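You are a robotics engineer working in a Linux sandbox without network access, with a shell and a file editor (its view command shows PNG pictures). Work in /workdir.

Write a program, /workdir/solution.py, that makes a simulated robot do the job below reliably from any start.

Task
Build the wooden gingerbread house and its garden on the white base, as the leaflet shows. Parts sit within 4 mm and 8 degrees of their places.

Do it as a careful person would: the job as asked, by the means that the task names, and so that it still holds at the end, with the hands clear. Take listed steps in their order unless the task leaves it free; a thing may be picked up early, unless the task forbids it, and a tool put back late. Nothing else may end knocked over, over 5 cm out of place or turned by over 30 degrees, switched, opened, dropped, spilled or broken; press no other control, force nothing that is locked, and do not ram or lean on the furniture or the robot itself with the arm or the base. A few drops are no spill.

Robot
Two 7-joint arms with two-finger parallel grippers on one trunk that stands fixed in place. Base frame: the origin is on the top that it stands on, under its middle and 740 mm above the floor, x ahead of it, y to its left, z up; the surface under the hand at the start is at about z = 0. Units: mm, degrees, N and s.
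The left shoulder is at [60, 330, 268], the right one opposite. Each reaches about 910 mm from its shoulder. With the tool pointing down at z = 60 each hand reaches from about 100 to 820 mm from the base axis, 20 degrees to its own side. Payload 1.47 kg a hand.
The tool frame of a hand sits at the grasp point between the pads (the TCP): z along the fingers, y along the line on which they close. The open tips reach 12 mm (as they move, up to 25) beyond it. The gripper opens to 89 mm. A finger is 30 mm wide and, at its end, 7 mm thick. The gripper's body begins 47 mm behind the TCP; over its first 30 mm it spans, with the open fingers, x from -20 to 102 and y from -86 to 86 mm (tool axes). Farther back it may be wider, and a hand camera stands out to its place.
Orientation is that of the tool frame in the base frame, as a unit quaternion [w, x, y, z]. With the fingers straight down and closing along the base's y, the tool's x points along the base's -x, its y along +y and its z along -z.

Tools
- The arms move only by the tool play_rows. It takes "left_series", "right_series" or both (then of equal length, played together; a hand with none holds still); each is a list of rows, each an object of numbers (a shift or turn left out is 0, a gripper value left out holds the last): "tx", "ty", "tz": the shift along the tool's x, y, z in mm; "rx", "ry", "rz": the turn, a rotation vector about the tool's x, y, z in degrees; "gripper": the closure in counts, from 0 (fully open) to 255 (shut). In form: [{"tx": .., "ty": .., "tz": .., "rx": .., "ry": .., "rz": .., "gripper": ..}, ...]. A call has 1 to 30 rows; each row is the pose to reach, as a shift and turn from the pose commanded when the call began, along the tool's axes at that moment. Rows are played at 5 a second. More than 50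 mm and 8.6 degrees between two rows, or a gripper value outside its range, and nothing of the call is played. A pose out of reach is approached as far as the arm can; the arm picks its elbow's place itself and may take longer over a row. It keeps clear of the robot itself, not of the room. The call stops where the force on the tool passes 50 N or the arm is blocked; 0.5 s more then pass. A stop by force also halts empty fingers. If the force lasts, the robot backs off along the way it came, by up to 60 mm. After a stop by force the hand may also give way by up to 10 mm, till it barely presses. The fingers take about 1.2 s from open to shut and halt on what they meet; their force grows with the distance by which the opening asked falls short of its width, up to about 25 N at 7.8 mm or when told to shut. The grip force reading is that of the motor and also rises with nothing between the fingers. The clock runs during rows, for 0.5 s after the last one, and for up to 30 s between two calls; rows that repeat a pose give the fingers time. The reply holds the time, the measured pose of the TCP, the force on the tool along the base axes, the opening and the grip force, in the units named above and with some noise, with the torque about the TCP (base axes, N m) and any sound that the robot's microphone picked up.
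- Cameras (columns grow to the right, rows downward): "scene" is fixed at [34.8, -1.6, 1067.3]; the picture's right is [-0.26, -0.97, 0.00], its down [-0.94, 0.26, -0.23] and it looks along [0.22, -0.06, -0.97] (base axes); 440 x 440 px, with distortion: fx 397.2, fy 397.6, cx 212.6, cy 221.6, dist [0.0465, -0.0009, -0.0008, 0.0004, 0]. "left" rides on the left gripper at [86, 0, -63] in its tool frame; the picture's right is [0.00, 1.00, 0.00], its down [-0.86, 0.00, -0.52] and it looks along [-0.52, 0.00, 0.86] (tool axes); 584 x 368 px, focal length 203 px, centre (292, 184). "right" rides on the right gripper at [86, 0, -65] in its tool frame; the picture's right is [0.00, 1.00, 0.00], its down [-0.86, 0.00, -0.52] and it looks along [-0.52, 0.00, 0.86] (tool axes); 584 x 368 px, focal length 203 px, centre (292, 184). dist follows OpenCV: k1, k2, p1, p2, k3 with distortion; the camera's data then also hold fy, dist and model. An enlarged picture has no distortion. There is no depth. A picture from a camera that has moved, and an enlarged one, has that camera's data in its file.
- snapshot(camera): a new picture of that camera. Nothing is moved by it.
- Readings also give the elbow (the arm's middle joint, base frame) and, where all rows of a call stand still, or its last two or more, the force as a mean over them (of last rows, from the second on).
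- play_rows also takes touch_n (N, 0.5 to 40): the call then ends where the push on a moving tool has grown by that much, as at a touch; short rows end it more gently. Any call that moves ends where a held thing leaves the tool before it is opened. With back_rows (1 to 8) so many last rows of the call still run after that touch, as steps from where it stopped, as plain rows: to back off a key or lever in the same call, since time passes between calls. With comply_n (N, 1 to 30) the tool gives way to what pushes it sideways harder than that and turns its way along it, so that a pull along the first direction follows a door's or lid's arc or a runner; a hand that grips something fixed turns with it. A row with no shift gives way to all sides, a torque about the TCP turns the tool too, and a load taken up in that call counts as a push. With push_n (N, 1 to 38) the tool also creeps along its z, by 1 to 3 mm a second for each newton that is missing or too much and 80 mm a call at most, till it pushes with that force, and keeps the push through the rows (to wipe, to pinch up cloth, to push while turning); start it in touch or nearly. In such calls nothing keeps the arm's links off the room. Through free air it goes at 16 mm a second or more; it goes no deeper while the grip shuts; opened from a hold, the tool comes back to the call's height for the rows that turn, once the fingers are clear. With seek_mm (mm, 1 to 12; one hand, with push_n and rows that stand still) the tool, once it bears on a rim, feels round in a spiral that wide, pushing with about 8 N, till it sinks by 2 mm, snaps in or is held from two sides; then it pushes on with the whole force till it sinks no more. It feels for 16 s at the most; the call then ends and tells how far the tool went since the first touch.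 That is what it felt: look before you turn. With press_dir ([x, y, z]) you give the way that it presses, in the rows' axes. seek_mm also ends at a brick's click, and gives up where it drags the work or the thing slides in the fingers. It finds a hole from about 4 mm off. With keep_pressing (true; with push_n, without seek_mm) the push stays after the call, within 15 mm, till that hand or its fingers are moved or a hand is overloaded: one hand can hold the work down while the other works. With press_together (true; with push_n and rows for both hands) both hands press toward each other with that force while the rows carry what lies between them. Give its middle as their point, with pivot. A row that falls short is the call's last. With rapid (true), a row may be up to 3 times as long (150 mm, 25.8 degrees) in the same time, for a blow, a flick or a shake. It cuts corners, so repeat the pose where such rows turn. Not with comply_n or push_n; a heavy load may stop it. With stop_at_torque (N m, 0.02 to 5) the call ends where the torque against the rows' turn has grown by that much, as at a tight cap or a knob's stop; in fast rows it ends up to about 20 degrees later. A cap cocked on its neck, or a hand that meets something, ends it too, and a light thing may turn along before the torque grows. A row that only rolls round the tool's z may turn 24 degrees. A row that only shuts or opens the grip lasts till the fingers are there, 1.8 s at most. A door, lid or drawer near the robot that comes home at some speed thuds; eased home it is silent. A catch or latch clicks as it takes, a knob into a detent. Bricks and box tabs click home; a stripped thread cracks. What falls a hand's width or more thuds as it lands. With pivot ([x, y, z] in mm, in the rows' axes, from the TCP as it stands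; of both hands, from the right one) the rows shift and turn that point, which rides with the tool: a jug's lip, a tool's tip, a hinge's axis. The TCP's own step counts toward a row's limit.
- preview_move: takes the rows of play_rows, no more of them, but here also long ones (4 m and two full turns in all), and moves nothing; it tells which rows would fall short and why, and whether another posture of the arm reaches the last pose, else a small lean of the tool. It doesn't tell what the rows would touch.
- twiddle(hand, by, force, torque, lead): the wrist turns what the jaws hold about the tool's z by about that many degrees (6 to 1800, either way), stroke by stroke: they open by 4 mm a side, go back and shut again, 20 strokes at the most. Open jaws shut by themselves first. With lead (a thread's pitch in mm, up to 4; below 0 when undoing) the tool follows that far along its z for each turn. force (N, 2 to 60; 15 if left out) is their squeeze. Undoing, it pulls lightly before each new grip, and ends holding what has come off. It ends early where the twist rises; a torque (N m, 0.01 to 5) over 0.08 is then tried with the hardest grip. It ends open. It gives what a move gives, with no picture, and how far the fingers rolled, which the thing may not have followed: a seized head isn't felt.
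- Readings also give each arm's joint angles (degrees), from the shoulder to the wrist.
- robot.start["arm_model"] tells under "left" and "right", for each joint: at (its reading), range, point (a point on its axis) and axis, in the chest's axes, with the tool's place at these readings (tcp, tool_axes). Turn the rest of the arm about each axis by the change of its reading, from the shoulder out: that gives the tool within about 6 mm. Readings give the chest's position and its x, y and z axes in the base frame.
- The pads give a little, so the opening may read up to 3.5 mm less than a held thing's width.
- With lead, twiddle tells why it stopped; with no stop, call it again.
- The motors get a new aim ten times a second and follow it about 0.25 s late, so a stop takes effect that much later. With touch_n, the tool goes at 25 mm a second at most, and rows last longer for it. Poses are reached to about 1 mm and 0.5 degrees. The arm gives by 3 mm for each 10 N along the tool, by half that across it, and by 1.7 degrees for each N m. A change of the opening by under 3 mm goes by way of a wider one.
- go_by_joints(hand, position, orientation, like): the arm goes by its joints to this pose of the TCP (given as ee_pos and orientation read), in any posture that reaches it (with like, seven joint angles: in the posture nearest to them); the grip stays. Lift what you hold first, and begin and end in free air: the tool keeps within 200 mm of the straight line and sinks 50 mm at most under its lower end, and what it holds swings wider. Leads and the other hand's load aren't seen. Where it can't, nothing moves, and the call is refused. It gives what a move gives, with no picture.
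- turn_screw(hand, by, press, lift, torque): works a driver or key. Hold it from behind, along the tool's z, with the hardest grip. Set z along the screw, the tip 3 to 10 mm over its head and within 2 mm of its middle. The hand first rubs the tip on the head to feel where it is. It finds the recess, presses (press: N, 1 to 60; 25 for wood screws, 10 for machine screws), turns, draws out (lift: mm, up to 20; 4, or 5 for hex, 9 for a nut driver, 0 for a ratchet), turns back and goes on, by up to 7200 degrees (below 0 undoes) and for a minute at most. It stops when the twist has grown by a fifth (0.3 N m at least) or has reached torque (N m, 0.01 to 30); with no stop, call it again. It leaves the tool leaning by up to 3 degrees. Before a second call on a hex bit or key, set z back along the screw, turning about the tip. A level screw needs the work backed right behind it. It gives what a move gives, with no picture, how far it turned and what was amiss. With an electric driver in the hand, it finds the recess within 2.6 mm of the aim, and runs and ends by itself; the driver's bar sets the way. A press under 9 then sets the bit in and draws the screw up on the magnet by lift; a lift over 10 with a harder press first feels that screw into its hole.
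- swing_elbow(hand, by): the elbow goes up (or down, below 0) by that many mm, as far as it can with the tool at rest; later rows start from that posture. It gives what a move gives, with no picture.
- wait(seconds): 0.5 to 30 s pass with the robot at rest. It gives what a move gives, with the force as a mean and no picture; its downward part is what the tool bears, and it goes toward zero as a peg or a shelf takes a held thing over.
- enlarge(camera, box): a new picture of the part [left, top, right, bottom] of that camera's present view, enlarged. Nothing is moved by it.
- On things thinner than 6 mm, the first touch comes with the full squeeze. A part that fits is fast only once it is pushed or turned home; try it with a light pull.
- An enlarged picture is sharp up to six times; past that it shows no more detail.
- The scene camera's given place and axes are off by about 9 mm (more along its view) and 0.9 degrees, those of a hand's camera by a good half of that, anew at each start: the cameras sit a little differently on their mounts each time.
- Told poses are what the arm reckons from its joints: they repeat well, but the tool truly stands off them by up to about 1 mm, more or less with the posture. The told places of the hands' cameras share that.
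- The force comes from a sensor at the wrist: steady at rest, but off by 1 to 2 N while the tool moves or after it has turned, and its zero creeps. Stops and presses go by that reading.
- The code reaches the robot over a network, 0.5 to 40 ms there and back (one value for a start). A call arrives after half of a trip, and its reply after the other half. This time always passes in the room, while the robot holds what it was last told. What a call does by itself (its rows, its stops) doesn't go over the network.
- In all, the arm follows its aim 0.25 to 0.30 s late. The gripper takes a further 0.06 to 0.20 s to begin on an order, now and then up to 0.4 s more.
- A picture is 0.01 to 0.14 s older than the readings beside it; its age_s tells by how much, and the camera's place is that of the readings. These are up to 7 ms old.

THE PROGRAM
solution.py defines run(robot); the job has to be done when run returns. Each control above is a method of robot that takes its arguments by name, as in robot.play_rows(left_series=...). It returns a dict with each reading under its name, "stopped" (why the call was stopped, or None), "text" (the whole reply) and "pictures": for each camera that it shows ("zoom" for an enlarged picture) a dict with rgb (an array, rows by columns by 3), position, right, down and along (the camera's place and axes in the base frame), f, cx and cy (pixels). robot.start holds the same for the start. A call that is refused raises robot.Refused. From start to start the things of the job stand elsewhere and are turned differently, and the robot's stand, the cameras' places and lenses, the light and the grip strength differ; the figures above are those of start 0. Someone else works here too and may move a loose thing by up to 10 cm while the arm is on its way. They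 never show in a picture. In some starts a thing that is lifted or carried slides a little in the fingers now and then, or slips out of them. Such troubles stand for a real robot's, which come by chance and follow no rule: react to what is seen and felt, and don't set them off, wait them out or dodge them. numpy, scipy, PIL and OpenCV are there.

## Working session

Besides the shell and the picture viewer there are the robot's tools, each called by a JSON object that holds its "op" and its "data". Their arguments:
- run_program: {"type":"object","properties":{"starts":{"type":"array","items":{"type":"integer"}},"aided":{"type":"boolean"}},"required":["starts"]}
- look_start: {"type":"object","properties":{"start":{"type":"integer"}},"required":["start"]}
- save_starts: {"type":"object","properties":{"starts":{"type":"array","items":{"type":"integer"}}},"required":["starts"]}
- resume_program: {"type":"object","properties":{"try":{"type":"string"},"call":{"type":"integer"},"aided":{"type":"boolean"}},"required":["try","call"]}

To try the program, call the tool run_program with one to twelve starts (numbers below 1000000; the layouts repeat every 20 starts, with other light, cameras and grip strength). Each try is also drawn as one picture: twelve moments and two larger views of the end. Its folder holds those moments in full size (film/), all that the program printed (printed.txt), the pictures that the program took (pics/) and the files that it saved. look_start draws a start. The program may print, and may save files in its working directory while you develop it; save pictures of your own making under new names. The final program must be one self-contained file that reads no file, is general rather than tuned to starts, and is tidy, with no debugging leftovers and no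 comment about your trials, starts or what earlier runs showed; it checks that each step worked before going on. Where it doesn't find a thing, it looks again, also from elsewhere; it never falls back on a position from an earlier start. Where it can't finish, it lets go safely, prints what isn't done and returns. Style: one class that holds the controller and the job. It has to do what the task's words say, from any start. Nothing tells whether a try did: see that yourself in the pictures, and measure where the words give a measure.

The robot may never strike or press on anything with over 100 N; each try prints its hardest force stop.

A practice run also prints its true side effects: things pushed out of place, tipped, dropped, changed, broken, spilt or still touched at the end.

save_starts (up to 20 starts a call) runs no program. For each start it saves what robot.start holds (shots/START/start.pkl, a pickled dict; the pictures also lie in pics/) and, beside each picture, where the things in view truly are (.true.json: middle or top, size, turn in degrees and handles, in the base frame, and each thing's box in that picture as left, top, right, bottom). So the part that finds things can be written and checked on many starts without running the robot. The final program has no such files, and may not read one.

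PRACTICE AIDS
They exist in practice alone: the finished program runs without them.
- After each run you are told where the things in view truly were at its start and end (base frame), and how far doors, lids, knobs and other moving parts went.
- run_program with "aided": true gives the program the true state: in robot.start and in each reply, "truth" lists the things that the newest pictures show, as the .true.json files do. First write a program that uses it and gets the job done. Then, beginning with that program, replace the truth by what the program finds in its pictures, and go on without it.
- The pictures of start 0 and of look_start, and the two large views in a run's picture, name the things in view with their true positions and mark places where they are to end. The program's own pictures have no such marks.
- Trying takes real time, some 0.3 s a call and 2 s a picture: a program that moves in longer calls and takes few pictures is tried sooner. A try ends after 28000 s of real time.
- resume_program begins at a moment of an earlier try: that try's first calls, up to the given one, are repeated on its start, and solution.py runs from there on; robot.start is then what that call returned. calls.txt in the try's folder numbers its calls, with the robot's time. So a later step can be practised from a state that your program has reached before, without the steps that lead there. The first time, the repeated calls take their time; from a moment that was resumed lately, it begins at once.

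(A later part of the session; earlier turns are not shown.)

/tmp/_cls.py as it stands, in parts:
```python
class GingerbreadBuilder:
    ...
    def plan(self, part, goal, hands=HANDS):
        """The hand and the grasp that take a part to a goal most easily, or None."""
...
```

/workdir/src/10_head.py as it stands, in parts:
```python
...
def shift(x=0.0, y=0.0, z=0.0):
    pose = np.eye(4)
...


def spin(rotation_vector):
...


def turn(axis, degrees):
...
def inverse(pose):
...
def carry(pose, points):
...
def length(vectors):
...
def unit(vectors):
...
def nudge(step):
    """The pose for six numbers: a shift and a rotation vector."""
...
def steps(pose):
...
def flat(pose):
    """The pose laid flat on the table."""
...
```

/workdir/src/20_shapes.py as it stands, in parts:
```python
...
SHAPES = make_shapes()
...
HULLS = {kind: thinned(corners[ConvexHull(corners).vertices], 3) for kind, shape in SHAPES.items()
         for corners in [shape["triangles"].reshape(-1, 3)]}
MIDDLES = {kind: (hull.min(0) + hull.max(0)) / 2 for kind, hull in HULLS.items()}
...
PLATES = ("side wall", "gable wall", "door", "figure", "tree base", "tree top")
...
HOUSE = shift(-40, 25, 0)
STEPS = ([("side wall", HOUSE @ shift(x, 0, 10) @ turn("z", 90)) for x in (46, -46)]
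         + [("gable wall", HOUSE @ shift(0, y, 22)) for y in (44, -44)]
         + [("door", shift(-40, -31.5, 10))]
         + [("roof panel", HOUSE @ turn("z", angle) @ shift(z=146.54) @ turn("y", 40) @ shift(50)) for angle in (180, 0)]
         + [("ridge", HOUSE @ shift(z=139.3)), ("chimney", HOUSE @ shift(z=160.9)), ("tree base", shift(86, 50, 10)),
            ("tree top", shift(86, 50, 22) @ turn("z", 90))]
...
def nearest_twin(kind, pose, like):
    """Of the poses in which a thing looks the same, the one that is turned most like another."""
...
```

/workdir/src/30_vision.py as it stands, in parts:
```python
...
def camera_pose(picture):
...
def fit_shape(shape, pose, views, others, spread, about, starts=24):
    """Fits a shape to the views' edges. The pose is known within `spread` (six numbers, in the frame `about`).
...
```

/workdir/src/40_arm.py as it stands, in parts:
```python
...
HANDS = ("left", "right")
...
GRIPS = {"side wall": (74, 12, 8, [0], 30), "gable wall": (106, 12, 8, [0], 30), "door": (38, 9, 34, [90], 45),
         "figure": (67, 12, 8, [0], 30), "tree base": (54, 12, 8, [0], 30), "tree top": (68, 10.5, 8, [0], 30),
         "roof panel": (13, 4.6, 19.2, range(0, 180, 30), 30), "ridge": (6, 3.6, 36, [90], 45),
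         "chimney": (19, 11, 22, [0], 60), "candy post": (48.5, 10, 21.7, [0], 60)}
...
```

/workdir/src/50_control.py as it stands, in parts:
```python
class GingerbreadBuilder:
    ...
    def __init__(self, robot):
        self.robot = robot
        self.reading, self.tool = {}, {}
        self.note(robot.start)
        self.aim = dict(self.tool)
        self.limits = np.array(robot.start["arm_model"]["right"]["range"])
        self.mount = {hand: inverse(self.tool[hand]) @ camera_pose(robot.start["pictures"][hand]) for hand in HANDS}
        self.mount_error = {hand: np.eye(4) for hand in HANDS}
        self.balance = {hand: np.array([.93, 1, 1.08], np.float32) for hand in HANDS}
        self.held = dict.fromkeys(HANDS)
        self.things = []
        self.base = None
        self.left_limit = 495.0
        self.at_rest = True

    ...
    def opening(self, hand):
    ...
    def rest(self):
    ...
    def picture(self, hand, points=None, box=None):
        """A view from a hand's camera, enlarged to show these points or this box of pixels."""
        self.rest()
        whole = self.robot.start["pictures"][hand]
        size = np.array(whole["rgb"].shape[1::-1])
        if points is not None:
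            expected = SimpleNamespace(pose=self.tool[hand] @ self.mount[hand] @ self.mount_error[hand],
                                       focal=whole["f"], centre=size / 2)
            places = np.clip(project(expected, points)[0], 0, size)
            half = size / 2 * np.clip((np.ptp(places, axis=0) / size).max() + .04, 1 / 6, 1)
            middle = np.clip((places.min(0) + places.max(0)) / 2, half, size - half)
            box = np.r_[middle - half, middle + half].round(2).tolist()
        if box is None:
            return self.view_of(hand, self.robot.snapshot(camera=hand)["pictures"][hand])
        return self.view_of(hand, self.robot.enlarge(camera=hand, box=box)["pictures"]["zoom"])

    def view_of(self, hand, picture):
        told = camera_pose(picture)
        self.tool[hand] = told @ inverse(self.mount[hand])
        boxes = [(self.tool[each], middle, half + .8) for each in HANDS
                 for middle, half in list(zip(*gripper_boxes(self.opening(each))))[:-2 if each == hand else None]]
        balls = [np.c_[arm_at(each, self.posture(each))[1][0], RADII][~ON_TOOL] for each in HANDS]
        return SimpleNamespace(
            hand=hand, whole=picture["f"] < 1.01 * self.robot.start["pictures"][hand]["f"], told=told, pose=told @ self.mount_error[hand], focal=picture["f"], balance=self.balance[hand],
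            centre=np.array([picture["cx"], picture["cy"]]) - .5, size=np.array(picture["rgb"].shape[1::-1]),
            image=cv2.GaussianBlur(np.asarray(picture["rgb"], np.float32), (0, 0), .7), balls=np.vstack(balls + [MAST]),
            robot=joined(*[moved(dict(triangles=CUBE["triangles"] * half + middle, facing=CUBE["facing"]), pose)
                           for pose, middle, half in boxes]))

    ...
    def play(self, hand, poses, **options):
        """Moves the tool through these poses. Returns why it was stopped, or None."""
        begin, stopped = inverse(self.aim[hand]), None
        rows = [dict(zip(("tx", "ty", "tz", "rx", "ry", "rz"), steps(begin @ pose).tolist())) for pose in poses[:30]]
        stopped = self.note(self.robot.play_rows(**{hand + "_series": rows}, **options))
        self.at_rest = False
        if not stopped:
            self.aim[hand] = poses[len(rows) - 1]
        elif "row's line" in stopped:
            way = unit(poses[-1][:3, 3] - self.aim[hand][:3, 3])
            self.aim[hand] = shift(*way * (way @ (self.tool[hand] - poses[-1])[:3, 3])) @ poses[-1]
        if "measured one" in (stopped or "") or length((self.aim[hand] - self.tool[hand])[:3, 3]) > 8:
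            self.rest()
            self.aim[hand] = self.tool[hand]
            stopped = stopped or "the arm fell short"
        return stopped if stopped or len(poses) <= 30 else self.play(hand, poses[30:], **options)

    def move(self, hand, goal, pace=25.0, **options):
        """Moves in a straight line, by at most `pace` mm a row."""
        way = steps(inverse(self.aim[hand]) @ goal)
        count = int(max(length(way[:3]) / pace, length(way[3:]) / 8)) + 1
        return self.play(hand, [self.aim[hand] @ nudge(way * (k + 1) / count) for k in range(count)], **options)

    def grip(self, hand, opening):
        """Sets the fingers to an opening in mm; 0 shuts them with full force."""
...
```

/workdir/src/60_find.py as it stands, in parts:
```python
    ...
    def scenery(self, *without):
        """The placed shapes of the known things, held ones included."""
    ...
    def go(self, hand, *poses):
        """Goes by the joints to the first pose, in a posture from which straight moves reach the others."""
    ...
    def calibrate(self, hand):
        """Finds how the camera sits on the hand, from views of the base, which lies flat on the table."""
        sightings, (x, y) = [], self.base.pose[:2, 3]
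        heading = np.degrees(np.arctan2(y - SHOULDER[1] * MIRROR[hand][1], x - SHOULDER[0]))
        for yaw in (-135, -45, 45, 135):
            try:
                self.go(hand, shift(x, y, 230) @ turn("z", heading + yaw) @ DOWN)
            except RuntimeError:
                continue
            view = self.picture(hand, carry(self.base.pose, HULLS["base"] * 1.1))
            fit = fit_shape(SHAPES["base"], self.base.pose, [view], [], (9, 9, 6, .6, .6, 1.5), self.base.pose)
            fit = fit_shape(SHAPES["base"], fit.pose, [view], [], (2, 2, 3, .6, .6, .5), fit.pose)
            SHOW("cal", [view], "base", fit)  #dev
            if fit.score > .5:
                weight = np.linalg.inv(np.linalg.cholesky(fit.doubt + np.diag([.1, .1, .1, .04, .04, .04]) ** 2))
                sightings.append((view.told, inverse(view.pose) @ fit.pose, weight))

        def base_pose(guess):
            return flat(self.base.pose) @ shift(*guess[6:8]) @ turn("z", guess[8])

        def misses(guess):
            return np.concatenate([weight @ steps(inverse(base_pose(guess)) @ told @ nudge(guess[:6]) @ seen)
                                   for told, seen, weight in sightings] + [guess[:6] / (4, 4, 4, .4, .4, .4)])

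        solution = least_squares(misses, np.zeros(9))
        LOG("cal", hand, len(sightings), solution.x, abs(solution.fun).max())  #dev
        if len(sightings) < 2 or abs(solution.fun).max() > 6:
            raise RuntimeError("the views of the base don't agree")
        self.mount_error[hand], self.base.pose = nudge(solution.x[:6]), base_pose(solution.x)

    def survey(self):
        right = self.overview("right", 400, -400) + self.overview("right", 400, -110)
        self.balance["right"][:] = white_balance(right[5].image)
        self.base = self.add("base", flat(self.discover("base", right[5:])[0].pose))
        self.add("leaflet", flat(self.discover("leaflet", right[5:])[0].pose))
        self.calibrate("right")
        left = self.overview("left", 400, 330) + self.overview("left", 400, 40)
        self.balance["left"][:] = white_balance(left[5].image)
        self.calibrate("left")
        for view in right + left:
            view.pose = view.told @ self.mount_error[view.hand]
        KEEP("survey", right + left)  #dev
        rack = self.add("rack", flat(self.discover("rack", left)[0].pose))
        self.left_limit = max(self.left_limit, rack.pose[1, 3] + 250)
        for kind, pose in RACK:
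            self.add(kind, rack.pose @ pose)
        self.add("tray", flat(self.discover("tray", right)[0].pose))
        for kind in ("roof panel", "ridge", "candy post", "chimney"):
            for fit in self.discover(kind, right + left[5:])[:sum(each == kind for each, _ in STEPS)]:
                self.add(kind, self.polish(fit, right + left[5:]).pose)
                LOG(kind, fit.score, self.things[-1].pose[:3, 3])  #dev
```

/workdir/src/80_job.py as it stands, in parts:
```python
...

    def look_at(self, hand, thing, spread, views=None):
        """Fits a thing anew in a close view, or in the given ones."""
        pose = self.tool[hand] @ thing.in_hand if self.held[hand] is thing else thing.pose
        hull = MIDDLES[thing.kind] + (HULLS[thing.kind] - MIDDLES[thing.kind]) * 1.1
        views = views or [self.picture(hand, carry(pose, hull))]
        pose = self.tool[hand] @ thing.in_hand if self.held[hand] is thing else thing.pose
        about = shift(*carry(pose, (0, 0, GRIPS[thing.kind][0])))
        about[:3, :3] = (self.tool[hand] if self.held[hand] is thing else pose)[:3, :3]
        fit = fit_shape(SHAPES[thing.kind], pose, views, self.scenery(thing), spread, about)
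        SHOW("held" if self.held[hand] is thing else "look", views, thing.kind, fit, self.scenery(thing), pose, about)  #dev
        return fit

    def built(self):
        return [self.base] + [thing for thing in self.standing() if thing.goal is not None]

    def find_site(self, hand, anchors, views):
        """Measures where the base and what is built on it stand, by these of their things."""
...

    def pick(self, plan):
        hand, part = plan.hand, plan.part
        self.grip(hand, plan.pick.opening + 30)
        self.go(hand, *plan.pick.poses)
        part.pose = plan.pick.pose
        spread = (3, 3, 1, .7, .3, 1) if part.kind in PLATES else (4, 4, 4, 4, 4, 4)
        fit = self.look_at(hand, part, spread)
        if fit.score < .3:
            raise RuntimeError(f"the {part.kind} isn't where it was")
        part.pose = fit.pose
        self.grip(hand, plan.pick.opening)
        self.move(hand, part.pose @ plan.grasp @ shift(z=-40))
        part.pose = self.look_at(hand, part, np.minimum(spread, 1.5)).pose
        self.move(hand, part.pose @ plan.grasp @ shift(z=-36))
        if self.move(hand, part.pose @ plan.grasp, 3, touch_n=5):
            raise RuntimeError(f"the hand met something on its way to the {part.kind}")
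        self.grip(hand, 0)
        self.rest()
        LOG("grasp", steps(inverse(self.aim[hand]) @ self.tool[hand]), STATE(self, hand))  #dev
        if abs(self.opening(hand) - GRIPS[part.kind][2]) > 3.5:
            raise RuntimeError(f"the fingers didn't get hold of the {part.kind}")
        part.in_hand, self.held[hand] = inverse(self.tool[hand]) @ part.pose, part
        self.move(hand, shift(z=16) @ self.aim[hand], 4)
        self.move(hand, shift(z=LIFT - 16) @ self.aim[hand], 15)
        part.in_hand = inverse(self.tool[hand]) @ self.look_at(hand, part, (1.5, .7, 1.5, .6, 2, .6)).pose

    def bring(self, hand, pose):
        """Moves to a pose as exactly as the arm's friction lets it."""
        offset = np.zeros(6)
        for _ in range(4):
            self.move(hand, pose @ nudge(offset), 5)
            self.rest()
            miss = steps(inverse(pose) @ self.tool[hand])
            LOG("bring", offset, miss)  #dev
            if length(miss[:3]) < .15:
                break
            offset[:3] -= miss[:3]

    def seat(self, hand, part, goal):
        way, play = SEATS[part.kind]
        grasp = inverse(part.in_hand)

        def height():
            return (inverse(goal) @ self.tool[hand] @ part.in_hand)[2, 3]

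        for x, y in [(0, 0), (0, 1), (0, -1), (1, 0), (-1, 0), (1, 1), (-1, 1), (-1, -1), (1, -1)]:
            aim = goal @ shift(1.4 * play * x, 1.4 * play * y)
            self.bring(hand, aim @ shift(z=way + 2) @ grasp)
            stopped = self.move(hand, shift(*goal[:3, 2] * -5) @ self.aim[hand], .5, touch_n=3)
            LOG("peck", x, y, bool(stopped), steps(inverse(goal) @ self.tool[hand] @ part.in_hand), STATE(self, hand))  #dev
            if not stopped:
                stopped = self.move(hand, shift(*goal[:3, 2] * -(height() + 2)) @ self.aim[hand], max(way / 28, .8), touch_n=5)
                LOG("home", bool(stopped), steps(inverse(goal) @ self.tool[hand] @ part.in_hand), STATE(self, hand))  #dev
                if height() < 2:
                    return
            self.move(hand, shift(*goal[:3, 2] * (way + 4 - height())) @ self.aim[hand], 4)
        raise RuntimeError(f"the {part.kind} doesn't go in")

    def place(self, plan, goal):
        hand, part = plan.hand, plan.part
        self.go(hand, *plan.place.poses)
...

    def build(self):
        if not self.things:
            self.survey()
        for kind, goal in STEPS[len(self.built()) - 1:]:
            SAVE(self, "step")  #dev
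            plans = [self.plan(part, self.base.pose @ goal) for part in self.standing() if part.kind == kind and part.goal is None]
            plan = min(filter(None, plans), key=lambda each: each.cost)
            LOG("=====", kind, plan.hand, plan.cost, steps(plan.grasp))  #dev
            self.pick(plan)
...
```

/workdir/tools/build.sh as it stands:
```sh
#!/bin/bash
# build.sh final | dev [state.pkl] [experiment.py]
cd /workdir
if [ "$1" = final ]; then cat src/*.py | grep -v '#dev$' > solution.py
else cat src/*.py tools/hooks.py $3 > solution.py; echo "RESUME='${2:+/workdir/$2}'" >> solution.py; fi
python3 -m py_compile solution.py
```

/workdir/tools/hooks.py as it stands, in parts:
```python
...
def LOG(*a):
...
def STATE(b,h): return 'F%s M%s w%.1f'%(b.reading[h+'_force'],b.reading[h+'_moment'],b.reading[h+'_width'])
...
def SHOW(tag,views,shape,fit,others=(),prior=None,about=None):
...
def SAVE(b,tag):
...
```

```bash
cd /workdir && python3 - <<'E'
s=open('src/50_control.py').read()
s=s.replace("""        self.mount_error = {hand: np.eye(4) for hand in HANDS}
""","")
s=s.replace("""            expected = SimpleNamespace(pose=self.tool[hand] @ self.mount[hand] @ self.mount_error[hand],
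                                       focal=whole["f"], centre=size / 2)
""","""            expected = SimpleNamespace(pose=self.tool[hand] @ self.mount[hand], focal=whole["f"], centre=size / 2)
""")
s=s.replace("""        told = camera_pose(picture)
        self.tool[hand] = told @ inverse(self.mount[hand])
""","")
s=s.replace("""            hand=hand, whole=picture["f"] < 1.01 * self.robot.start["pictures"][hand]["f"], told=told, pose=told @ self.mount_error[hand], focal=picture["f"], balance=self.balance[hand],
""","""            hand=hand, whole=picture["f"] < 1.01 * self.robot.start["pictures"][hand]["f"], tool=self.tool[hand],
            pose=self.tool[hand] @ self.mount[hand], focal=picture["f"], balance=self.balance[hand],
""")
s=s.replace("""        if not stopped:
            self.aim[hand] = poses[len(rows) - 1]
        elif "row's line" in stopped:
            way = unit(poses[-1][:3, 3] - self.aim[hand][:3, 3])
            self.aim[hand] = shift(*way * (way @ (self.tool[hand] - poses[-1])[:3, 3])) @ poses[-1]
        if "measured one" in (stopped or "") or length((self.aim[hand] - self.tool[hand])[:3, 3]) > 8:
            self.rest()
            self.aim[hand] = self.tool[hand]
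            stopped = stopped or "the arm fell short"
""","""        self.aim[hand] = poses[len(rows) - 1]
        if stopped or length((self.aim[hand] - self.tool[hand])[:3, 3]) > 10:
            self.aim[hand] = self.tool[hand]
            stopped = stopped or "the arm fell short"
""")
s=s.replace('''    def move(self, hand, goal, pace=25.0, **options):
        """Moves in a straight line, by at most `pace` mm a row."""
        way = steps(inverse(self.aim[hand]) @ goal)
        count = int(max(length(way[:3]) / pace, length(way[3:]) / 8)) + 1
        return self.play(hand, [self.aim[hand] @ nudge(way * (k + 1) / count) for k in range(count)], **options)
''','''    def move(self, hand, *goals, pace=20.0, **options):
        """Moves in straight lines through some poses, by at most `pace` mm a row."""
        poses = [self.aim[hand]]
        for goal in goals:
            way = steps(inverse(poses[-1]) @ goal)
            count = int(max(length(way[:3]) / pace, length(way[3:]) / 8)) + 1
            poses += [poses[-1] @ nudge(way * (k + 1) / count) for k in range(count)]
        return self.play(hand, poses[1:], **options)

    def settle(self, hand):
        """In free air: takes up what the tool stands off its aim, so that the next move makes up for it."""
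        self.rest()
        miss = steps(inverse(self.aim[hand]) @ self.tool[hand])
        LOG("settle", miss)  #dev
        self.aim[hand] = self.tool[hand] @ nudge(-np.clip(miss / 2, -.2, .2))
''')
open('src/50_control.py','w').write(s)
s=open('src/60_find.py').read()
s=s.replace("sightings.append((view.told,","sightings.append((view.pose,")
s=s.replace("""flat(self.base.pose) @ shift(*guess[6:8]) @ turn("z", guess[8])""","flat(self.base.pose) @ nudge(guess[6:])")
s=s.replace("[guess[:6] / (4, 4, 4, .4, .4, .4)]","[guess / (4, 4, 6, .4, .4, .4, 99, 99, .7, .15, .15, 99)]").replace("np.zeros(9)","np.zeros(12)")
s=s.replace("self.mount_error[hand], self.base.pose = nudge(solution.x[:6])","self.mount[hand], self.base.pose = self.mount[hand] @ nudge(solution.x[:6])")
s=s.replace("view.told @ self.mount_error[view.hand]","view.tool @ self.mount[view.hand]")
open('src/60_find.py','w').write(s)
E
cat > src/45_seats.py <<'E'
# How each part goes home: the length of its way from the first touch and, where a sharp foot must find a tight slot,
# the half size of that foot and the lean with which its corner goes first. The chimney has the slot, its peg the foot.
SEATS = {"side wall": (12, (62, 4), (2, 6)), "gable wall": (76,), "door": (12, (17, 4), (5, 6)), "figure": (12, (20, 4), (5, 6)),
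         "tree base": (12, (20, 4), (5, 6)), "tree top": (54,), "roof panel": (14,), "ridge": (15,),
         "chimney": (14.4, (4, 4), (6, 6)), "candy post": (12,)}
HOVER, STAND_OFF, LIFT = 14, 75, 45


def entry_path(kind, goal, outward, margin):
    """The poses by which a part finds its way in; the first is just clear of the rim."""
    way, *tight = SEATS[kind]
    if not tight:
        return [goal @ shift(z=way + z) for z in (3, -5)]
    sides = np.where(outward[:2] > -1, 1, -1)
    corner, lean = tight[0] * sides, tight[1] * sides
    reach = margin * sides * (-1 if kind == "chimney" else 1)
    return [goal @ shift(*corner + reach * (x, y), way + z) @ spin((-share * lean[1], share * lean[0], 0)) @ shift(*-corner)
            for x, y, z, share in ((-1, -1, 3, 1), (-1, -1, -1.8, 1), (-1, .8, -1.8, 1), (-.6, .5, -3, 1), (.8, .5, -3, 1),
                                   (.6, .4, -4, .3), (0, 0, -6, 0))]


E
python3 - <<'E'
s=open('/workdir/src/80_job.py').read()
a=s.index("    def look_at"); b=s.index("    def built")
s=s[:a]+'''    def look_at(self, hand, thing, spread, views=None, starts=24):
        """Fits a thing anew in a close view, or in the given ones."""
        self.rest()
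        pose = self.tool[hand] @ thing.in_hand if self.held[hand] is thing else thing.pose
        hull = MIDDLES[thing.kind] + (HULLS[thing.kind] - MIDDLES[thing.kind]) * 1.2
        views = views or [self.picture(hand, carry(pose, hull))]
        about = shift(*carry(pose, (0, 0, GRIPS[thing.kind][0])))
        about[:3, :3] = (self.tool[hand] if self.held[hand] is thing else pose)[:3, :3]
        fit = fit_shape(SHAPES[thing.kind], pose, views, self.scenery(thing), spread, about, starts)
        SHOW("held" if self.held[hand] is thing else "look", views, thing.kind, fit, self.scenery(thing), pose, about)  #dev
        return fit

    def measure_hold(self, hand):
        """Measures how the held part sits in the fingers, in which it may have slid."""
        part = self.held[hand]
        self.rest()
        hull = MIDDLES[part.kind] + (HULLS[part.kind] - MIDDLES[part.kind]) * 1.3
        views = [self.picture(hand, carry(self.tool[hand] @ part.in_hand, hull))]
        near = self.look_at(hand, part, (1, .7, .7, .4, .7, .4), views)
        far = self.look_at(hand, part, (6, .7, 6, .5, 6, .5), views, 200)
        part.in_hand = inverse(self.tool[hand]) @ (far if far.score > near.score + .04 else near).pose

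'''+s[b:]
a=s.index("    def pick"); b=s.index("    def build(")
s=s[:a]+'''    def pick(self, plan):
        hand, part = plan.hand, plan.part
        self.grip(hand, plan.pick.opening + 30)
        self.go(hand, *plan.pick.poses)
        part.pose = plan.pick.pose
        spread = (3, 3, 1, .7, .3, 1) if part.kind in PLATES else (4, 4, 4, 4, 4, 4)
        fit = self.look_at(hand, part, spread)
        if fit.score < .3:
            raise RuntimeError(f"the {part.kind} isn't where it was")
        part.pose = fit.pose
        self.move(hand, part.pose @ plan.grasp @ shift(z=-36))
        part.pose = self.look_at(hand, part, np.minimum(spread, 1.5)).pose
        self.grip(hand, plan.pick.opening)
        self.settle(hand)
        if self.move(hand, part.pose @ plan.grasp @ shift(z=-30), part.pose @ plan.grasp, pace=3, touch_n=5):
            raise RuntimeError(f"the hand met something on its way to the {part.kind}")
        self.grip(hand, 0)
        self.rest()
        LOG("grasp", steps(inverse(self.aim[hand]) @ self.tool[hand]), STATE(self, hand))  #dev
        if abs(self.opening(hand) - GRIPS[part.kind][2]) > 3.5:
            raise RuntimeError(f"the fingers didn't get hold of the {part.kind}")
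        part.in_hand, self.held[hand] = inverse(self.tool[hand]) @ part.pose, part
        self.move(hand, shift(z=16) @ self.aim[hand], pace=4)
        self.move(hand, shift(z=LIFT - 16) @ self.aim[hand], pace=15)
        self.measure_hold(hand)

    def seat(self, hand, part, goal, margin):
        """Feels the part into its place. Returns whether it is home."""
        def height():
            return (inverse(goal) @ self.tool[hand] @ part.in_hand)[2, 3]

        way = SEATS[part.kind][0]
        path = [pose @ inverse(part.in_hand)
                for pose in entry_path(part.kind, goal, -(inverse(goal) @ self.base.pose @ HOUSE)[:3, 3], margin)]
        self.move(hand, path[0], pace=8)
        self.settle(hand)
        stopped = self.move(hand, *path[1:], pace=1, touch_n=6)
        LOG("entry", bool(stopped), steps(inverse(goal) @ self.tool[hand] @ part.in_hand), STATE(self, hand))  #dev
        if not stopped and height() < way - 3:
            if way > 20:
                stopped = self.move(hand, goal @ shift(z=5) @ inverse(part.in_hand), pace=2.5, touch_n=6)
            stopped = self.move(hand, goal @ shift(z=-7) @ inverse(part.in_hand), pace=1, touch_n=6)
            LOG("home", bool(stopped), steps(inverse(goal) @ self.tool[hand] @ part.in_hand), STATE(self, hand))  #dev
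            if height() < 2.5:
                return True
        self.move(hand, shift(*goal[:3, 2] * (way + HOVER - height())) @ self.tool[hand], pace=4)
        return False

    def place(self, plan, goal):
        hand, part = plan.hand, plan.part
        self.go(hand, *plan.place.poses)
        twin = inverse(self.base.pose) @ nearest_twin(part.kind, self.base.pose @ goal, plan.place.pose)
        anchors = ([self.base] if SEATS[part.kind][0] == 12 else
                   [thing for thing in self.built() if thing.kind == "ridge" or part.kind != "chimney"])
        for margin in (1.2, 1.8, 1.2):
            self.move(hand, self.base.pose @ twin @ shift(z=SEATS[part.kind][0] + HOVER) @ inverse(part.in_hand), pace=15)
            self.measure_hold(hand)
            views = [self.picture(hand, carry(self.base.pose, HULLS["base"])),
                     self.picture(hand, carry(self.base.pose @ twin, HULLS[part.kind] * 1.5))]
            self.find_site(hand, anchors, views)
            SAVE(self, "hover")  #dev
            if self.seat(hand, part, self.base.pose @ twin, margin):
                break
        else:
            raise RuntimeError(f"the {part.kind} doesn't go in")
        part.pose, part.goal, self.held[hand] = self.base.pose @ twin, goal, None
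        self.grip(hand, plan.place.opening)
        self.move(hand, self.aim[hand] @ shift(z=-55), pace=10)
        self.grip(hand, 60)
        views = [self.picture(hand, carry(self.base.pose, HULLS["base"]))]
        self.find_site(hand, [thing for thing in self.built() if thing is not part], views)
        part.pose = self.look_at(hand, part, (1.5, 1.5, 1.5, 1.5, 1.5, 1.5)).pose
        LOG("placed", part.kind, steps(inverse(self.base.pose @ twin) @ part.pose))  #dev

'''+s[b:]
open('/workdir/src/80_job.py','w').write(s)
E
tools/build.sh dev
```

```text
(no output)
```

{"op": "run_program", "data": {"starts": [11,3]}}

```text
start 11: the program ran to its end; ended at 256 s after 186 calls; force stops 0; side effects: none; picture: runs/018_start11/film.png
truly, at the start (base frame, mm): snow base middle [328.0, 39.0, 11.0], turned -91.0 degrees; side wall middle [330.0, 368.0, 54.0], turned -90.0 degrees; side wall middle [262.0, 367.0, 54.0], turned -90.0 degrees; gable wall middle [466.0, 369.0, 72.0], turned -90.0 degrees; gable wall middle [398.0, 368.0, 72.0], turned -90.0 degrees; roof panel middle [285.0, -192.0, 33.0], turned -90.0 degrees; roof panel middle [425.0, -192.0, 33.0], turned -90.0 degrees; icing ridge middle [411.0, -334.0, 29.0], turned -2.0 degrees; chimney middle [488.0, -314.0, 26.0], turned -173.0 degrees; toy door middle [263.0, 230.0, 42.0], turned -90.0 degrees; tree base middle [399.0, 231.0, 43.0], turned -90.0 degrees; tree top middle [467.0, 232.0, 51.0], turned -90.0 degrees; cookie figure middle [331.0, 231.0, 50.0], turned -90.0 degrees; candy post middle [207.0, -288.0, 30.0], turned -172.0 degrees; candy post middle [191.0, -121.0, 30.0], turned 19.0 degrees; gingerbread house leaflet middle [621.0, 16.0, 133.0],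 turned -89.0 degrees
truly, at the end (base frame, mm): snow base middle [328.0, 38.0, 11.0], turned -91.0 degrees; side wall middle [355.0, 124.0, 54.0], turned 179.0 degrees; side wall middle [353.0, 32.0, 54.0], turned 179.0 degrees; gable wall middle [310.0, 79.0, 84.0], turned -91.0 degrees; gable wall middle [398.0, 77.0, 84.0], turned 89.0 degrees; roof panel middle [285.0, -192.0, 33.0], turned -90.0 degrees; roof panel middle [425.0, -192.0, 33.0], turned -90.0 degrees; icing ridge middle [411.0, -334.0, 29.0], turned -2.0 degrees; chimney middle [488.0, -314.0, 26.0], turned -173.0 degrees; toy door middle [263.0, 230.0, 42.0], turned -90.0 degrees; tree base middle [399.0, 231.0, 43.0], turned -90.0 degrees; tree top middle [467.0, 232.0, 51.0], turned -90.0 degrees; cookie figure middle [331.0, 231.0, 50.0], turned -90.0 degrees; candy post middle [207.0, -288.0, 30.0], turned -172.0 degrees; candy post middle [191.0, -121.0, 30.0], turned 19.0 degrees; wall board middle [364.0, 316.0, 11.0], turned -90.0 degrees
~~~~~~~~~~~~~~~~~~~~~~~~~~~~~~~~~~~~~~~~~~~~~^^^
  File "solution.py", line 1172, in build
    plan = min(filter(None, plans), key=lambda each: each.cost)
ValueError: min() iterable argument is empty

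start 3: the program ran to its end; ended at 180 s after 139 calls; force stops 0; side effects: house side is still touched; picture: runs/018_start3/film.png
truly, at the start (base frame, mm): snow base middle [333.0, 22.0, 11.0], turned -89.0 degrees; side wall middle [332.0, 370.0, 54.0], turned -89.0 degrees; side wall middle [264.0, 369.0, 54.0], turned -89.0 degrees; gable wall middle [468.0, 371.0, 72.0], turned -89.0 degrees; gable wall middle [400.0, 370.0, 72.0], turned -89.0 degrees; roof panel middle [156.0, -181.0, 13.0], turned 9.0 degrees; roof panel middle [425.0, -192.0, 33.0], turned -90.0 degrees; icing ridge middle [322.0, -369.0, 29.0], turned 9.0 degrees; chimney middle [425.0, -313.0, 26.0], turned 143.0 degrees; toy door middle [266.0, 232.0, 42.0], turned -89.0 degrees; tree base middle [402.0, 233.0, 43.0], turned -89.0 degrees; tree top middle [470.0, 234.0, 51.0], turned -89.0 degrees; cookie figure middle [334.0, 233.0, 50.0], turned -89.0 degrees; candy post middle [524.0, -240.0, 30.0], turned -24.0 degrees; candy post middle [465.0, -269.0, 40.0], turned -22.0 degrees; gingerbread house leaflet middle [630.0, 30.0, 133.0], turned -90.0 degrees
truly, at the end (base frame, mm): snow base middle [334.0, 22.0, 11.0], turned -89.0 degrees; side wall middle [360.0, 114.0, 80.0], turned -179.0 degrees; side wall middle [359.0, 16.0, 54.0], turned -179.0 degrees; gable wall middle [468.0, 371.0, 72.0], turned -89.0 degrees; gable wall middle [400.0, 370.0, 72.0], turned -89.0 degrees; roof panel middle [156.0, -181.0, 13.0], turned 9.0 degrees; roof panel middle [425.0, -192.0, 33.0], turned -90.0 degrees; icing ridge middle [322.0, -369.0, 29.0], turned 9.0 degrees; chimney middle [425.0, -313.0, 26.0], turned 143.0 degrees; toy door middle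 [266.0, 232.0, 42.0], turned -89.0 degrees; tree base middle [402.0, 233.0, 43.0], turned -89.0 degrees; tree top middle [470.0, 234.0, 51.0], turned -89.0 degrees; cookie figure middle [334.0, 233.0, 50.0], turned -89.0 degrees; candy post middle [524.0, -240.0, 30.0], turned -24.0 degrees; candy post middle [465.0, -269.0, 40.0], turned -22.0 degrees; wall board middle [367.0, 318.0, 11.0], turned -89.0 degrees
uild
    self.place(plan, goal)
    ~~~~~~~~~~^^^^^^^^^^^^
  File "solution.py", line 1156, in place
    raise RuntimeError(f"the {part.kind} doesn't go in")
RuntimeError: the side wall doesn't go in
```

```bash
cd /workdir; grep -v "save\|cal base" runs/018_start11/log.txt | cut -c1-150 | head -56;  grep -v "save\|cal base" runs/018_start3/log.txt | cut -c1-150 | sed -n 10,52p
```

```text
26 27s cal right 4 [-1.64 2.21 -9.73 -0.16 -0.15 -0.08 -3.35 2.21 -0.14 -0.05 -0.06 0.04] 2.18
53 54s cal left 4 [-5.56 -0.86 2.88 -0.16 -0.48 -0.15 -0.13 1.03 0.05 0.08 -0.14 -0.50] 1.72
53 54s roof panel 0.70 [283.72 -191.96 18.97]
53 54s roof panel 0.66 [423.58 -192.26 19.65]
53 54s ridge 0.51 [409.54 -333.81 10.86]
53 54s candy post 0.57 [189.20 -120.64 -0.73]
53 54s candy post 0.33 [204.31 -288.25 -0.41]
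53 54s chimney 0.55 [486.24 -316.17 10.65]
53 54s ===== side wall left 27.08 [0.00 0.00 87.38 180.00 0.00 0.00]
57 86s #9 look side wall 0.79(0.79 0.90) n190 [1.31 2.71 -0.48 0.16 -0.06 0.03]
60 88s #10 look side wall 0.81(0.81 0.92) n255 [-0.44 0.03 -0.41 -0.64 -0.02 -0.11]
61 89s settle [-0.28 -0.07 -0.10 -0.16 -0.06 0.09]
64 95s grasp [0.22 0.11 -0.11 -0.01 -0.09 -0.02] F[0.2, 0.2, 0.2] M[-0.03, 0.06, 0.01] w8.2
68 99s #11 held side wall 0.70(0.70 0.80) n195 [0.17 -0.55 0.06 0.44 0.28 0.37]
68 99s #12 held side wall 0.67(0.67 0.80) n195 [0.98 -0.63 -0.77 0.43 0.88 0.29]
74 107s #13 held side wall 0.65(0.67 0.76) n198 [-0.07 -0.10 -0.21 0.29 -0.05 0.09]
74 107s #14 held side wall 0.64(0.66 0.76) n198 [-0.01 -0.11 -0.37 0.31 -0.02 0.09]
76 107s #15 site site 0.75(0.75 0.94) n960 [-0.37 -0.34 -0.58 -0.01 0.09 0.04]
78 110s settle [0.19 -0.39 0.37 0.02 0.34 -0.04]
79 115s entry False [0.33 0.29 6.16 0.43 -0.02 -0.06] F[0.0, 1.3, -0.3] M[0.07, -0.04, -0.01] w8.2
80 118s home True [0.17 0.59 -0.14 0.43 -0.25 -0.06] F[-0.4, 1.0, 0.5] M[0.05, -0.06, 0.01] w8.2
85 124s #16 site site 0.76(0.76 0.94) n444 [0.41 0.22 -0.11 0.01 -0.15 -0.03]
86 124s #17 look side wall 0.70(0.70 0.90) n297 [0.01 -0.36 0.04 0.21 -0.62 0.47]
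86 124s placed side wall [0.81 -0.09 0.04 0.21 -0.62 0.47]
86 124s ===== side wall left 58.06 [0.00 0.00 87.38 180.00 0.00 0.00]
90 129s #18 look side wall 0.75(0.75 0.92) n190 [1.62 2.79 -0.49 0.25 -0.06 0.15]
93 131s #19 look side wall 0.79(0.79 0.90) n255 [-0.63 -0.31 -0.63 -0.93 -0.08 -0.06]
94 133s settle [-0.45 -0.28 -0.41 -0.01 0.02 0.04]
97 139s grasp [0.36 -0.01 0.46 0.27 -0.07 -0.02] F[0.1, -0.1, -0.1] M[0.01, 0.05, -0.01] w8.2
101 142s #20 held side wall 0.64(0.64 0.82) n194 [0.12 -0.10 -0.12 0.07 -0.14 -0.06]
101 142s #21 held side wall 0.69(0.69 0.85) n198 [1.76 -0.97 -1.60 0.91 0.87 0.34]
107 149s #22 held side wall 0.53(0.56 0.74) n205 [-0.04 -0.15 0.10 0.10 0.11 0.07]
107 149s #23 held side wall 0.63(0.66 0.75) n200 [-1.54 0.05 1.43 0.22 -0.68 0.28]
109 149s #24 site site 0.81(0.81 0.95) n690 [-0.44 -0.80 0.73 0.04 0.32 -0.05]
111 152s settle [0.41 -0.04 -0.21 0.16 0.42 -0.07]
112 157s entry False [-0.02 0.69 6.52 -0.07 -0.04 -0.03] F[1.9, 2.3, 1.3] M[0.26, -0.07, -0.02] w8.2
113 160s home True [-0.23 0.52 -1.17 0.16 -0.04 -0.14] F[0.1, 1.0, 0.3] M[0.07, 0.02, 0.0] w8.2
118 166s #25 site site 0.69(0.69 0.91) n768 [-0.13 0.07 -0.61 0.05 -0.22 0.05]
119 166s #26 look side wall 0.68(0.68 0.88) n273 [-0.26 -0.29 -0.61 0.27 -0.42 0.01]
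119 166s placed side wall [0.27 0.05 -0.61 0.27 -0.42 0.01]
119 166s ===== gable wall left 19.94 [0.00 0.00 119.38 180.00 0.00 0.00]
123 171s #27 look gable wall 0.74(0.74 0.94) n196 [1.46 2.92 -0.38 0.34 0.00 -0.09]
126 173s #28 look gable wall 0.58(0.58 0.95) n272 [0.33 0.30 -0.04 0.15 0.02 -0.56]
127 174s settle [-0.22 0.28 -0.30 -0.10 0.09 -0.03]
130 180s grasp [0.35 0.36 0.06 -0.08 0.11 -0.27] F[1.6, 0.4, -0.1] M[-0.03, -0.19, 0.11] w8.2
134 184s #29 held gable wall 0.77(0.77 0.80) n216 [-0.05 0.08 0.27 -0.40 -0.05 -0.25]
134 184s #30 held gable wall 0.77(0.77 0.80) n216 [-0.22 -0.02 0.57 -0.45 -0.06 -0.18]
139 191s #31 held gable wall 0.62(0.62 0.80) n216 [-0.14 0.32 0.15 -0.16 -0.12 -0.09]
139 191s #32 held gable wall 0.68(0.70 0.77) n216 [-0.50 -0.17 1.01 -0.38 -0.04 -0.07]
141 191s #33 site site 0.69(0.69 0.87) n1575 [-0.05 0.85 0.40 -0.11 0.26 -0.23]
143 194s settle [0.02 -0.21 0.13 0.15 0.20 -0.13]
144 196s entry False [0.27 0.31 70.37 0.15 -0.20 0.13] F[-0.2, 0.0, -0.6] M[0.0, -0.02, 0.01] w8.2
146 205s home True [0.31 -0.32 -1.53 0.06 -0.12 0.13] F[-0.4, 0.0, 0.4] M[0.06, 0.02, 0.0] w8.2
151 211s #34 site site 0.68(0.68 0.81) n763 [-0.29 -0.09 -0.10 -0.06 -0.04 0.00]
152 211s #35 look gable wall 0.61(0.61 0.92) n208 [0.69 -0.16 -0.76 0.13 0.06 -0.04]
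152 211s placed gable wall [0.58 0.08 -0.76 0.13 0.06 -0.04]
57 84s #9 look side wall 0.90(0.90 0.92) n192 [0.54 -0.30 -0.66 -0.04 -0.03 0.01]
60 86s #10 look side wall 0.91(0.91 0.95) n182 [-0.09 0.10 -0.24 0.09 0.04 -0.03]
61 88s settle [0.00 -0.50 0.22 0.03 0.13 -0.21]
64 94s grasp [-0.04 -0.05 -0.22 0.02 0.09 0.25] F[0.0, -0.2, 0.0] M[0.04, -0.04, 0.0] w8.0
68 97s #11 held side wall 0.83(0.85 0.77) n144 [-0.27 0.18 0.07 0.05 0.04 0.08]
68 97s #12 held side wall 0.81(0.82 0.77) n146 [-0.46 0.17 0.28 0.05 -0.06 0.09]
74 104s #13 held side wall 0.78(0.79 0.78) n145 [-0.26 -0.03 0.13 -0.05 -0.23 -0.03]
74 104s #14 held side wall 0.76(0.77 0.78) n144 [-0.86 -0.03 0.80 -0.08 -0.67 -0.03]
76 104s #15 site site 0.81(0.81 0.95) n930 [0.21 0.07 -0.19 0.04 -0.05 -0.08]
78 106s settle [-0.35 -0.34 0.17 -0.01 0.14 0.10]
79 110s entry True [0.11 -0.71 11.88 4.94 1.65 0.01] F[-2.7, 0.5, 1.6] M[0.07, 0.05, 0.04] w8.0
83 113s #16 held side wall 0.77(0.77 0.80) n145 [-0.09 -0.03 0.11 0.10 -0.06 0.01]
83 113s #17 held side wall 0.86(0.86 0.80) n145 [0.20 -0.05 -0.19 0.13 0.17 0.01]
85 113s #18 site site 0.80(0.80 0.95) n928 [0.05 -0.43 -0.10 -0.04 -0.01 0.08]
87 115s settle [1.09 -0.64 1.06 -0.46 0.22 -0.26]
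88 121s entry False [0.04 -0.65 5.54 -0.44 -0.21 0.02] F[0.0, 0.4, -0.6] M[0.11, 0.0, 0.01] w8.0
89 124s home True [0.27 -0.58 -0.36 -0.32 -0.10 0.02] F[-0.5, 0.8, 0.5] M[0.01, -0.01, 0.01] w8.0
94 130s #19 site site 0.81(0.81 0.94) n425 [-0.11 0.86 -0.02 0.06 0.03 -0.05]
95 130s #20 look side wall 0.90(0.90 0.90) n190 [-0.33 -0.44 -0.87 0.31 0.08 -0.03]
95 130s placed side wall [-0.44 -0.04 -0.87 0.31 0.08 -0.03]
95 130s ===== side wall left 58.30 [0.00 0.00 87.38 180.00 0.00 0.00]
99 135s #21 look side wall 0.87(0.87 0.87) n190 [0.66 -0.15 -0.49 0.34 -0.05 0.10]
102 137s #22 look side wall 0.87(0.87 0.94) n182 [-0.55 -0.37 -0.29 -0.10 -0.01 -0.03]
103 139s settle [-0.29 -0.16 0.19 -0.01 -0.04 -0.13]
106 144s grasp [0.43 -0.09 0.60 0.08 -0.05 -0.16] F[0.3, 0.1, 0.3] M[-0.03, 0.02, 0.0] w8.0
110 148s #23 held side wall 0.85(0.86 0.78) n144 [-0.06 0.06 0.24 0.03 -0.01 -0.22]
110 148s #24 held side wall 0.81(0.82 0.78) n142 [-0.79 0.08 1.03 0.05 -0.49 -0.25]
115 153s #25 held side wall 0.79(0.79 0.83) n144 [-0.25 -0.03 0.06 -0.00 0.00 -0.09]
115 153s #26 held side wall 0.79(0.79 0.83) n144 [-0.30 0.01 0.12 -0.01 -0.01 -0.12]
117 153s #27 site site 0.84(0.84 0.96) n718 [0.19 -0.23 0.24 0.03 0.04 0.09]
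119 156s settle [-0.48 -0.01 0.09 0.20 -0.09 -0.07]
120 159s entry True [-0.06 0.45 11.61 -6.03 2.10 -0.05] F[-0.8, -0.3, 0.5] M[-0.03, -0.02, -0.02] w8.0
124 162s #28 held side wall 0.76(0.77 0.79) n142 [-0.57 -0.03 0.06 0.00 0.17 0.06]
124 162s #29 held side wall 0.76(0.77 0.79) n144 [-0.91 -0.01 0.35 0.01 0.11 0.04]
126 162s #30 site site 0.84(0.84 0.97) n719 [0.13 -0.24 0.15 -0.09 -0.06 -0.10]
128 164s settle [0.74 1.23 0.13 0.49 0.17 0.12]
129 170s entry True [2.49 2.09 10.60 -1.17 0.51 0.09] F[-0.2, -0.7, 0.5] M[0.0, 0.03, 0.0] w8.0
133 173s #31 held side wall 0.77(0.78 0.79) n142 [-0.06 -0.04 -0.07 -0.01 0.09 0.02]
133 173s #32 held side wall 0.77(0.77 0.79) n142 [0.00 -0.04 -0.21 -0.01 0.21 0.02]
135 173s #33 site site 0.83(0.83 0.95) n712 [-0.29 0.29 -0.01 0.06 0.09 0.01]
137 175s settle [-0.79 -1.01 0.95 0.39 0.22 -0.08]
138 179s entry True [-0.05 0.86 12.01 -5.03 1.89 -0.15] F[-1.9, -0.8, 0.7] M[0.0, 0.19, -0.04] w8.0
139 180s CRASH Traceback (most recent call last):
```

```bash
cd /workdir && cat > /tmp/e1.py <<'E'
def experiment(b):
    h='left'; part=b.held[h]
    for ex,ey in ((0,0),(.6,.6),(-.6,-.6),(.6,-.6),(-.6,.6)):
        goal=nearest_twin(part.kind,b.base.pose@STEPS[1][1],b.tool[h]@part.in_hand)
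        out=-(inverse(goal)@b.base.pose@HOUSE)[:3,3]; sides=np.r_[np.where(out[:2]>-1,1,-1),1]
        def vertex(T): return (carry(inverse(goal)@T@part.in_hand,sides*(62,4,0))*sides-(62,4,12))
        path=[p@inverse(part.in_hand) for p in entry_path(part.kind,goal@shift(*sides*(ex,ey,0)),out,1.2)]
        b.move(h,path[0],pace=8); b.settle(h); F0=np.array(b.reading[h+'_force'])
        for p in path[1:]:
            b.move(h,p,pace=1)
            LOG(vertex(p),vertex(b.tool[h]),'F',(np.array(b.reading[h+'_force'])-F0)@goal[:3,:3]*sides,'M',np.array(b.reading[h+'_moment'])@goal[:3,:3])
        b.move(h,shift(z=20)@b.aim[h],pace=4)
        b.measure_hold(h)
        b.find_site(h,[b.base],[b.picture(h, carry(b.base.pose, HULLS["base"]))])
E
tools/build.sh dev runs/018_start3/state117.pkl /tmp/e1.py
```

```text
(no output)
```

{"op": "resume_program", "data": {"try": "018_start3", "call": 117}}

```text
start 3: the program ran to its end; ended at 221 s after 61 calls; force stops 0; side effects: house side is still touched; picture: runs/019_start3/film.png
truly, at the start (base frame, mm): snow base middle [333.0, 22.0, 11.0], turned -89.0 degrees; side wall middle [332.0, 370.0, 54.0], turned -89.0 degrees; side wall middle [264.0, 369.0, 54.0], turned -89.0 degrees; gable wall middle [468.0, 371.0, 72.0], turned -89.0 degrees; gable wall middle [400.0, 370.0, 72.0], turned -89.0 degrees; roof panel middle [156.0, -181.0, 13.0], turned 9.0 degrees; roof panel middle [425.0, -192.0, 33.0], turned -90.0 degrees; icing ridge middle [322.0, -369.0, 29.0], turned 9.0 degrees; chimney middle [425.0, -313.0, 26.0], turned 143.0 degrees; toy door middle [266.0, 232.0, 42.0], turned -89.0 degrees; tree base middle [402.0, 233.0, 43.0], turned -89.0 degrees; tree top middle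 [470.0, 234.0, 51.0], turned -89.0 degrees; cookie figure middle [334.0, 233.0, 50.0], turned -89.0 degrees; candy post middle [524.0, -240.0, 30.0], turned -24.0 degrees; candy post middle [465.0, -269.0, 40.0], turned -22.0 degrees; gingerbread house leaflet middle [630.0, 30.0, 133.0], turned -90.0 degrees
truly, at the end (base frame, mm): snow base middle [334.0, 22.0, 11.0], turned -89.0 degrees; side wall middle [356.0, 109.0, 82.0], turned -178.0 degrees; side wall middle [359.0, 16.0, 54.0], turned -179.0 degrees; gable wall middle [468.0, 371.0, 72.0], turned -89.0 degrees; gable wall middle [400.0, 370.0, 72.0], turned -89.0 degrees; roof panel middle [156.0, -181.0, 13.0], turned 9.0 degrees; roof panel middle [425.0, -192.0, 33.0], turned -90.0 degrees; icing ridge middle [322.0, -369.0, 29.0], turned 9.0 degrees; chimney middle [425.0, -313.0, 26.0], turned 143.0 degrees; toy door middle [266.0, 232.0, 42.0], turned -89.0 degrees; tree base middle [402.0, 233.0, 43.0], turned -89.0 degrees; tree top middle [470.0, 234.0, 51.0], turned -89.0 degrees; cookie figure middle [334.0, 233.0, 50.0], turned -89.0 degrees; candy post middle [524.0, -240.0, 30.0], turned -24.0 degrees; candy post middle [465.0, -269.0, 40.0], turned -22.0 degrees; wall board middle [367.0, 318.0, 11.0], turned -89.0 degrees
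```

```bash
cd /workdir && cat runs/019*/log.txt | cut -d' ' -f3-
```

```text
settle [0.12 -0.48 -0.08 -0.14 -0.10 0.05]
[-1.20 -1.20 -1.80] [-1.33 -1.33 -2.38] F [-0.20 0.20 -0.20] M [0.20 -0.07 -0.01]
[-1.20 0.96 -1.80] [-1.91 0.09 -2.06] F [-0.09 0.30 -0.40] M [0.17 -0.04 -0.01]
[-0.72 0.60 -3.00] [-0.89 0.06 -3.68] F [-0.10 0.10 -0.10] M [0.21 -0.05 -0.01]
[0.96 0.60 -3.00] [-0.14 0.15 -3.11] F [-1.41 -0.26 0.30] M [0.12 0.12 -0.05]
[0.72 0.48 -4.00] [0.69 0.38 -2.09] F [-3.96 1.41 5.01] M [0.17 -0.04 0.04]
[0.00 -0.00 -6.00] [0.34 0.01 -2.50] F [-5.14 1.84 7.81] M [0.23 -0.15 0.07]
#1 held side wall 0.76(0.79 0.75) n142 [-0.34 0.03 0.05 0.01 0.05 -0.01]
#2 held side wall 0.81(0.84 0.75) n144 [0.05 0.05 -0.41 -0.02 0.42 -0.03]
#3 site site 0.83(0.83 0.96) n361 [-0.01 0.11 -0.07 0.00 0.03 -0.10]
settle [-0.46 0.08 0.46 -0.08 0.09 -0.09]
[-0.60 -0.60 -1.80] [-0.56 -1.26 -1.54] F [-0.09 0.30 -0.00] M [0.15 -0.03 -0.01]
[-0.60 1.56 -1.80] [-0.32 0.46 -1.63] F [-0.11 -0.40 0.10] M [0.10 -0.01 -0.05]
[-0.12 1.20 -3.00] [0.29 0.94 -1.94] F [-0.83 -1.28 1.60] M [0.08 -0.04 -0.09]
[1.56 1.20 -3.00] [0.61 0.85 -1.87] F [-2.40 -0.34 2.10] M [0.06 0.04 -0.06]
[1.32 1.08 -4.00] [1.06 1.07 -1.72] F [-3.30 -0.32 4.61] M [0.10 -0.06 -0.04]
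[0.60 0.60 -6.00] [0.58 0.61 -2.02] F [-6.17 0.56 9.21] M [0.11 -0.11 0.06]
#4 held side wall 0.79(0.79 0.80) n143 [-0.55 -0.09 0.19 -0.05 0.26 0.05]
#5 held side wall 0.78(0.78 0.81) n142 [-0.74 -0.05 0.40 -0.09 0.25 0.01]
#6 site site 0.83(0.83 0.96) n355 [-0.01 0.02 0.18 -0.04 -0.07 0.02]
settle [0.41 0.11 0.03 -0.05 0.05 -0.04]
[-1.80 -1.80 -1.80] [-2.33 -1.72 -1.09] F [0.00 -0.00 0.30] M [0.19 -0.02 -0.01]
[-1.80 0.36 -1.80] [-2.08 0.39 -1.60] F [-0.10 0.00 0.30] M [0.18 -0.02 -0.01]
[-1.32 -0.00 -3.00] [-0.99 -0.05 -2.89] F [-0.10 -0.10 0.20] M [0.20 -0.04 -0.00]
[0.36 -0.00 -3.00] [-0.57 -0.37 -3.11] F [-1.10 -0.07 0.50] M [0.16 0.02 -0.02]
[0.12 -0.12 -4.00] [-0.08 -0.15 -3.34] F [-0.50 0.11 0.30] M [0.14 0.01 -0.01]
[-0.60 -0.60 -6.00] [-1.33 -0.44 -5.83] F [0.01 0.60 0.20] M [0.13 -0.03 0.01]
#7 held side wall 0.75(0.75 0.80) n143 [-0.10 0.11 0.14 0.10 0.04 -0.07]
#8 held side wall 0.75(0.75 0.81) n143 [-0.33 0.09 0.40 0.12 -0.08 -0.06]
#9 site site 0.83(0.83 0.95) n356 [0.01 -0.50 -0.30 -0.06 0.03 0.06]
settle [-0.13 0.26 -0.19 0.37 0.13 0.17]
[-0.60 -1.80 -1.80] [-0.22 -2.45 -1.82] F [0.19 -0.20 0.10] M [0.19 -0.02 -0.01]
[-0.60 0.36 -1.80] [-0.16 -0.35 -1.12] F [0.09 -0.20 0.00] M [0.18 -0.04 -0.01]
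[-0.12 -0.00 -3.00] [-0.17 -0.45 -2.42] F [0.09 -0.30 0.00] M [0.20 -0.04 -0.00]
[1.56 -0.00 -3.00] [0.23 -0.22 -2.99] F [-1.80 -0.05 -0.10] M [0.19 0.12 -0.01]
[1.32 -0.12 -4.00] [0.22 0.12 -4.32] F [-2.40 0.06 1.00] M [0.16 0.14 -0.01]
[0.60 -0.60 -6.00] [0.40 -0.56 -5.80] F [-1.68 0.84 0.70] M [0.22 0.05 -0.01]
#10 held side wall 0.75(0.75 0.82) n143 [-0.09 -0.01 0.02 0.01 -0.10 0.03]
#11 held side wall 0.75(0.75 0.83) n143 [-0.29 -0.02 0.24 0.02 -0.24 0.04]
#12 site site 0.84(0.84 0.95) n357 [-0.00 0.30 0.21 0.02 -0.02 -0.04]
settle [0.19 0.36 -0.09 0.07 -0.10 0.16]
[-1.80 -0.60 -1.80] [-2.05 -0.75 -2.48] F [0.30 0.19 -0.40] M [0.18 -0.00 -0.01]
[-1.80 1.56 -1.80] [-1.71 1.39 -1.66] F [-0.33 -1.29 0.50] M [0.02 -0.03 -0.11]
[-1.32 1.20 -3.00] [-1.34 1.18 -1.94] F [0.27 -1.31 1.60] M [0.08 -0.10 -0.09]
[0.36 1.20 -3.00] [-0.79 0.65 -3.07] F [-0.75 -2.18 -0.30] M [0.00 0.01 -0.12]
[0.12 1.08 -4.00] [-0.07 0.78 -2.36] F [-0.91 -0.28 3.50] M [0.09 -0.11 -0.04]
[-0.60 0.60 -6.00] [-1.30 0.26 -6.12] F [0.07 -1.10 0.80] M [0.04 -0.04 -0.09]
#13 held side wall 0.76(0.76 0.81) n142 [-0.07 -0.09 0.09 -0.12 0.09 0.07]
#14 held side wall 0.80(0.80 0.80) n142 [0.21 -0.09 -0.17 -0.15 0.32 0.07]
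#15 site site 0.84(0.84 0.96) n355 [-0.30 -0.02 -0.21 0.01 0.06 -0.08]
end, real 296 s
```

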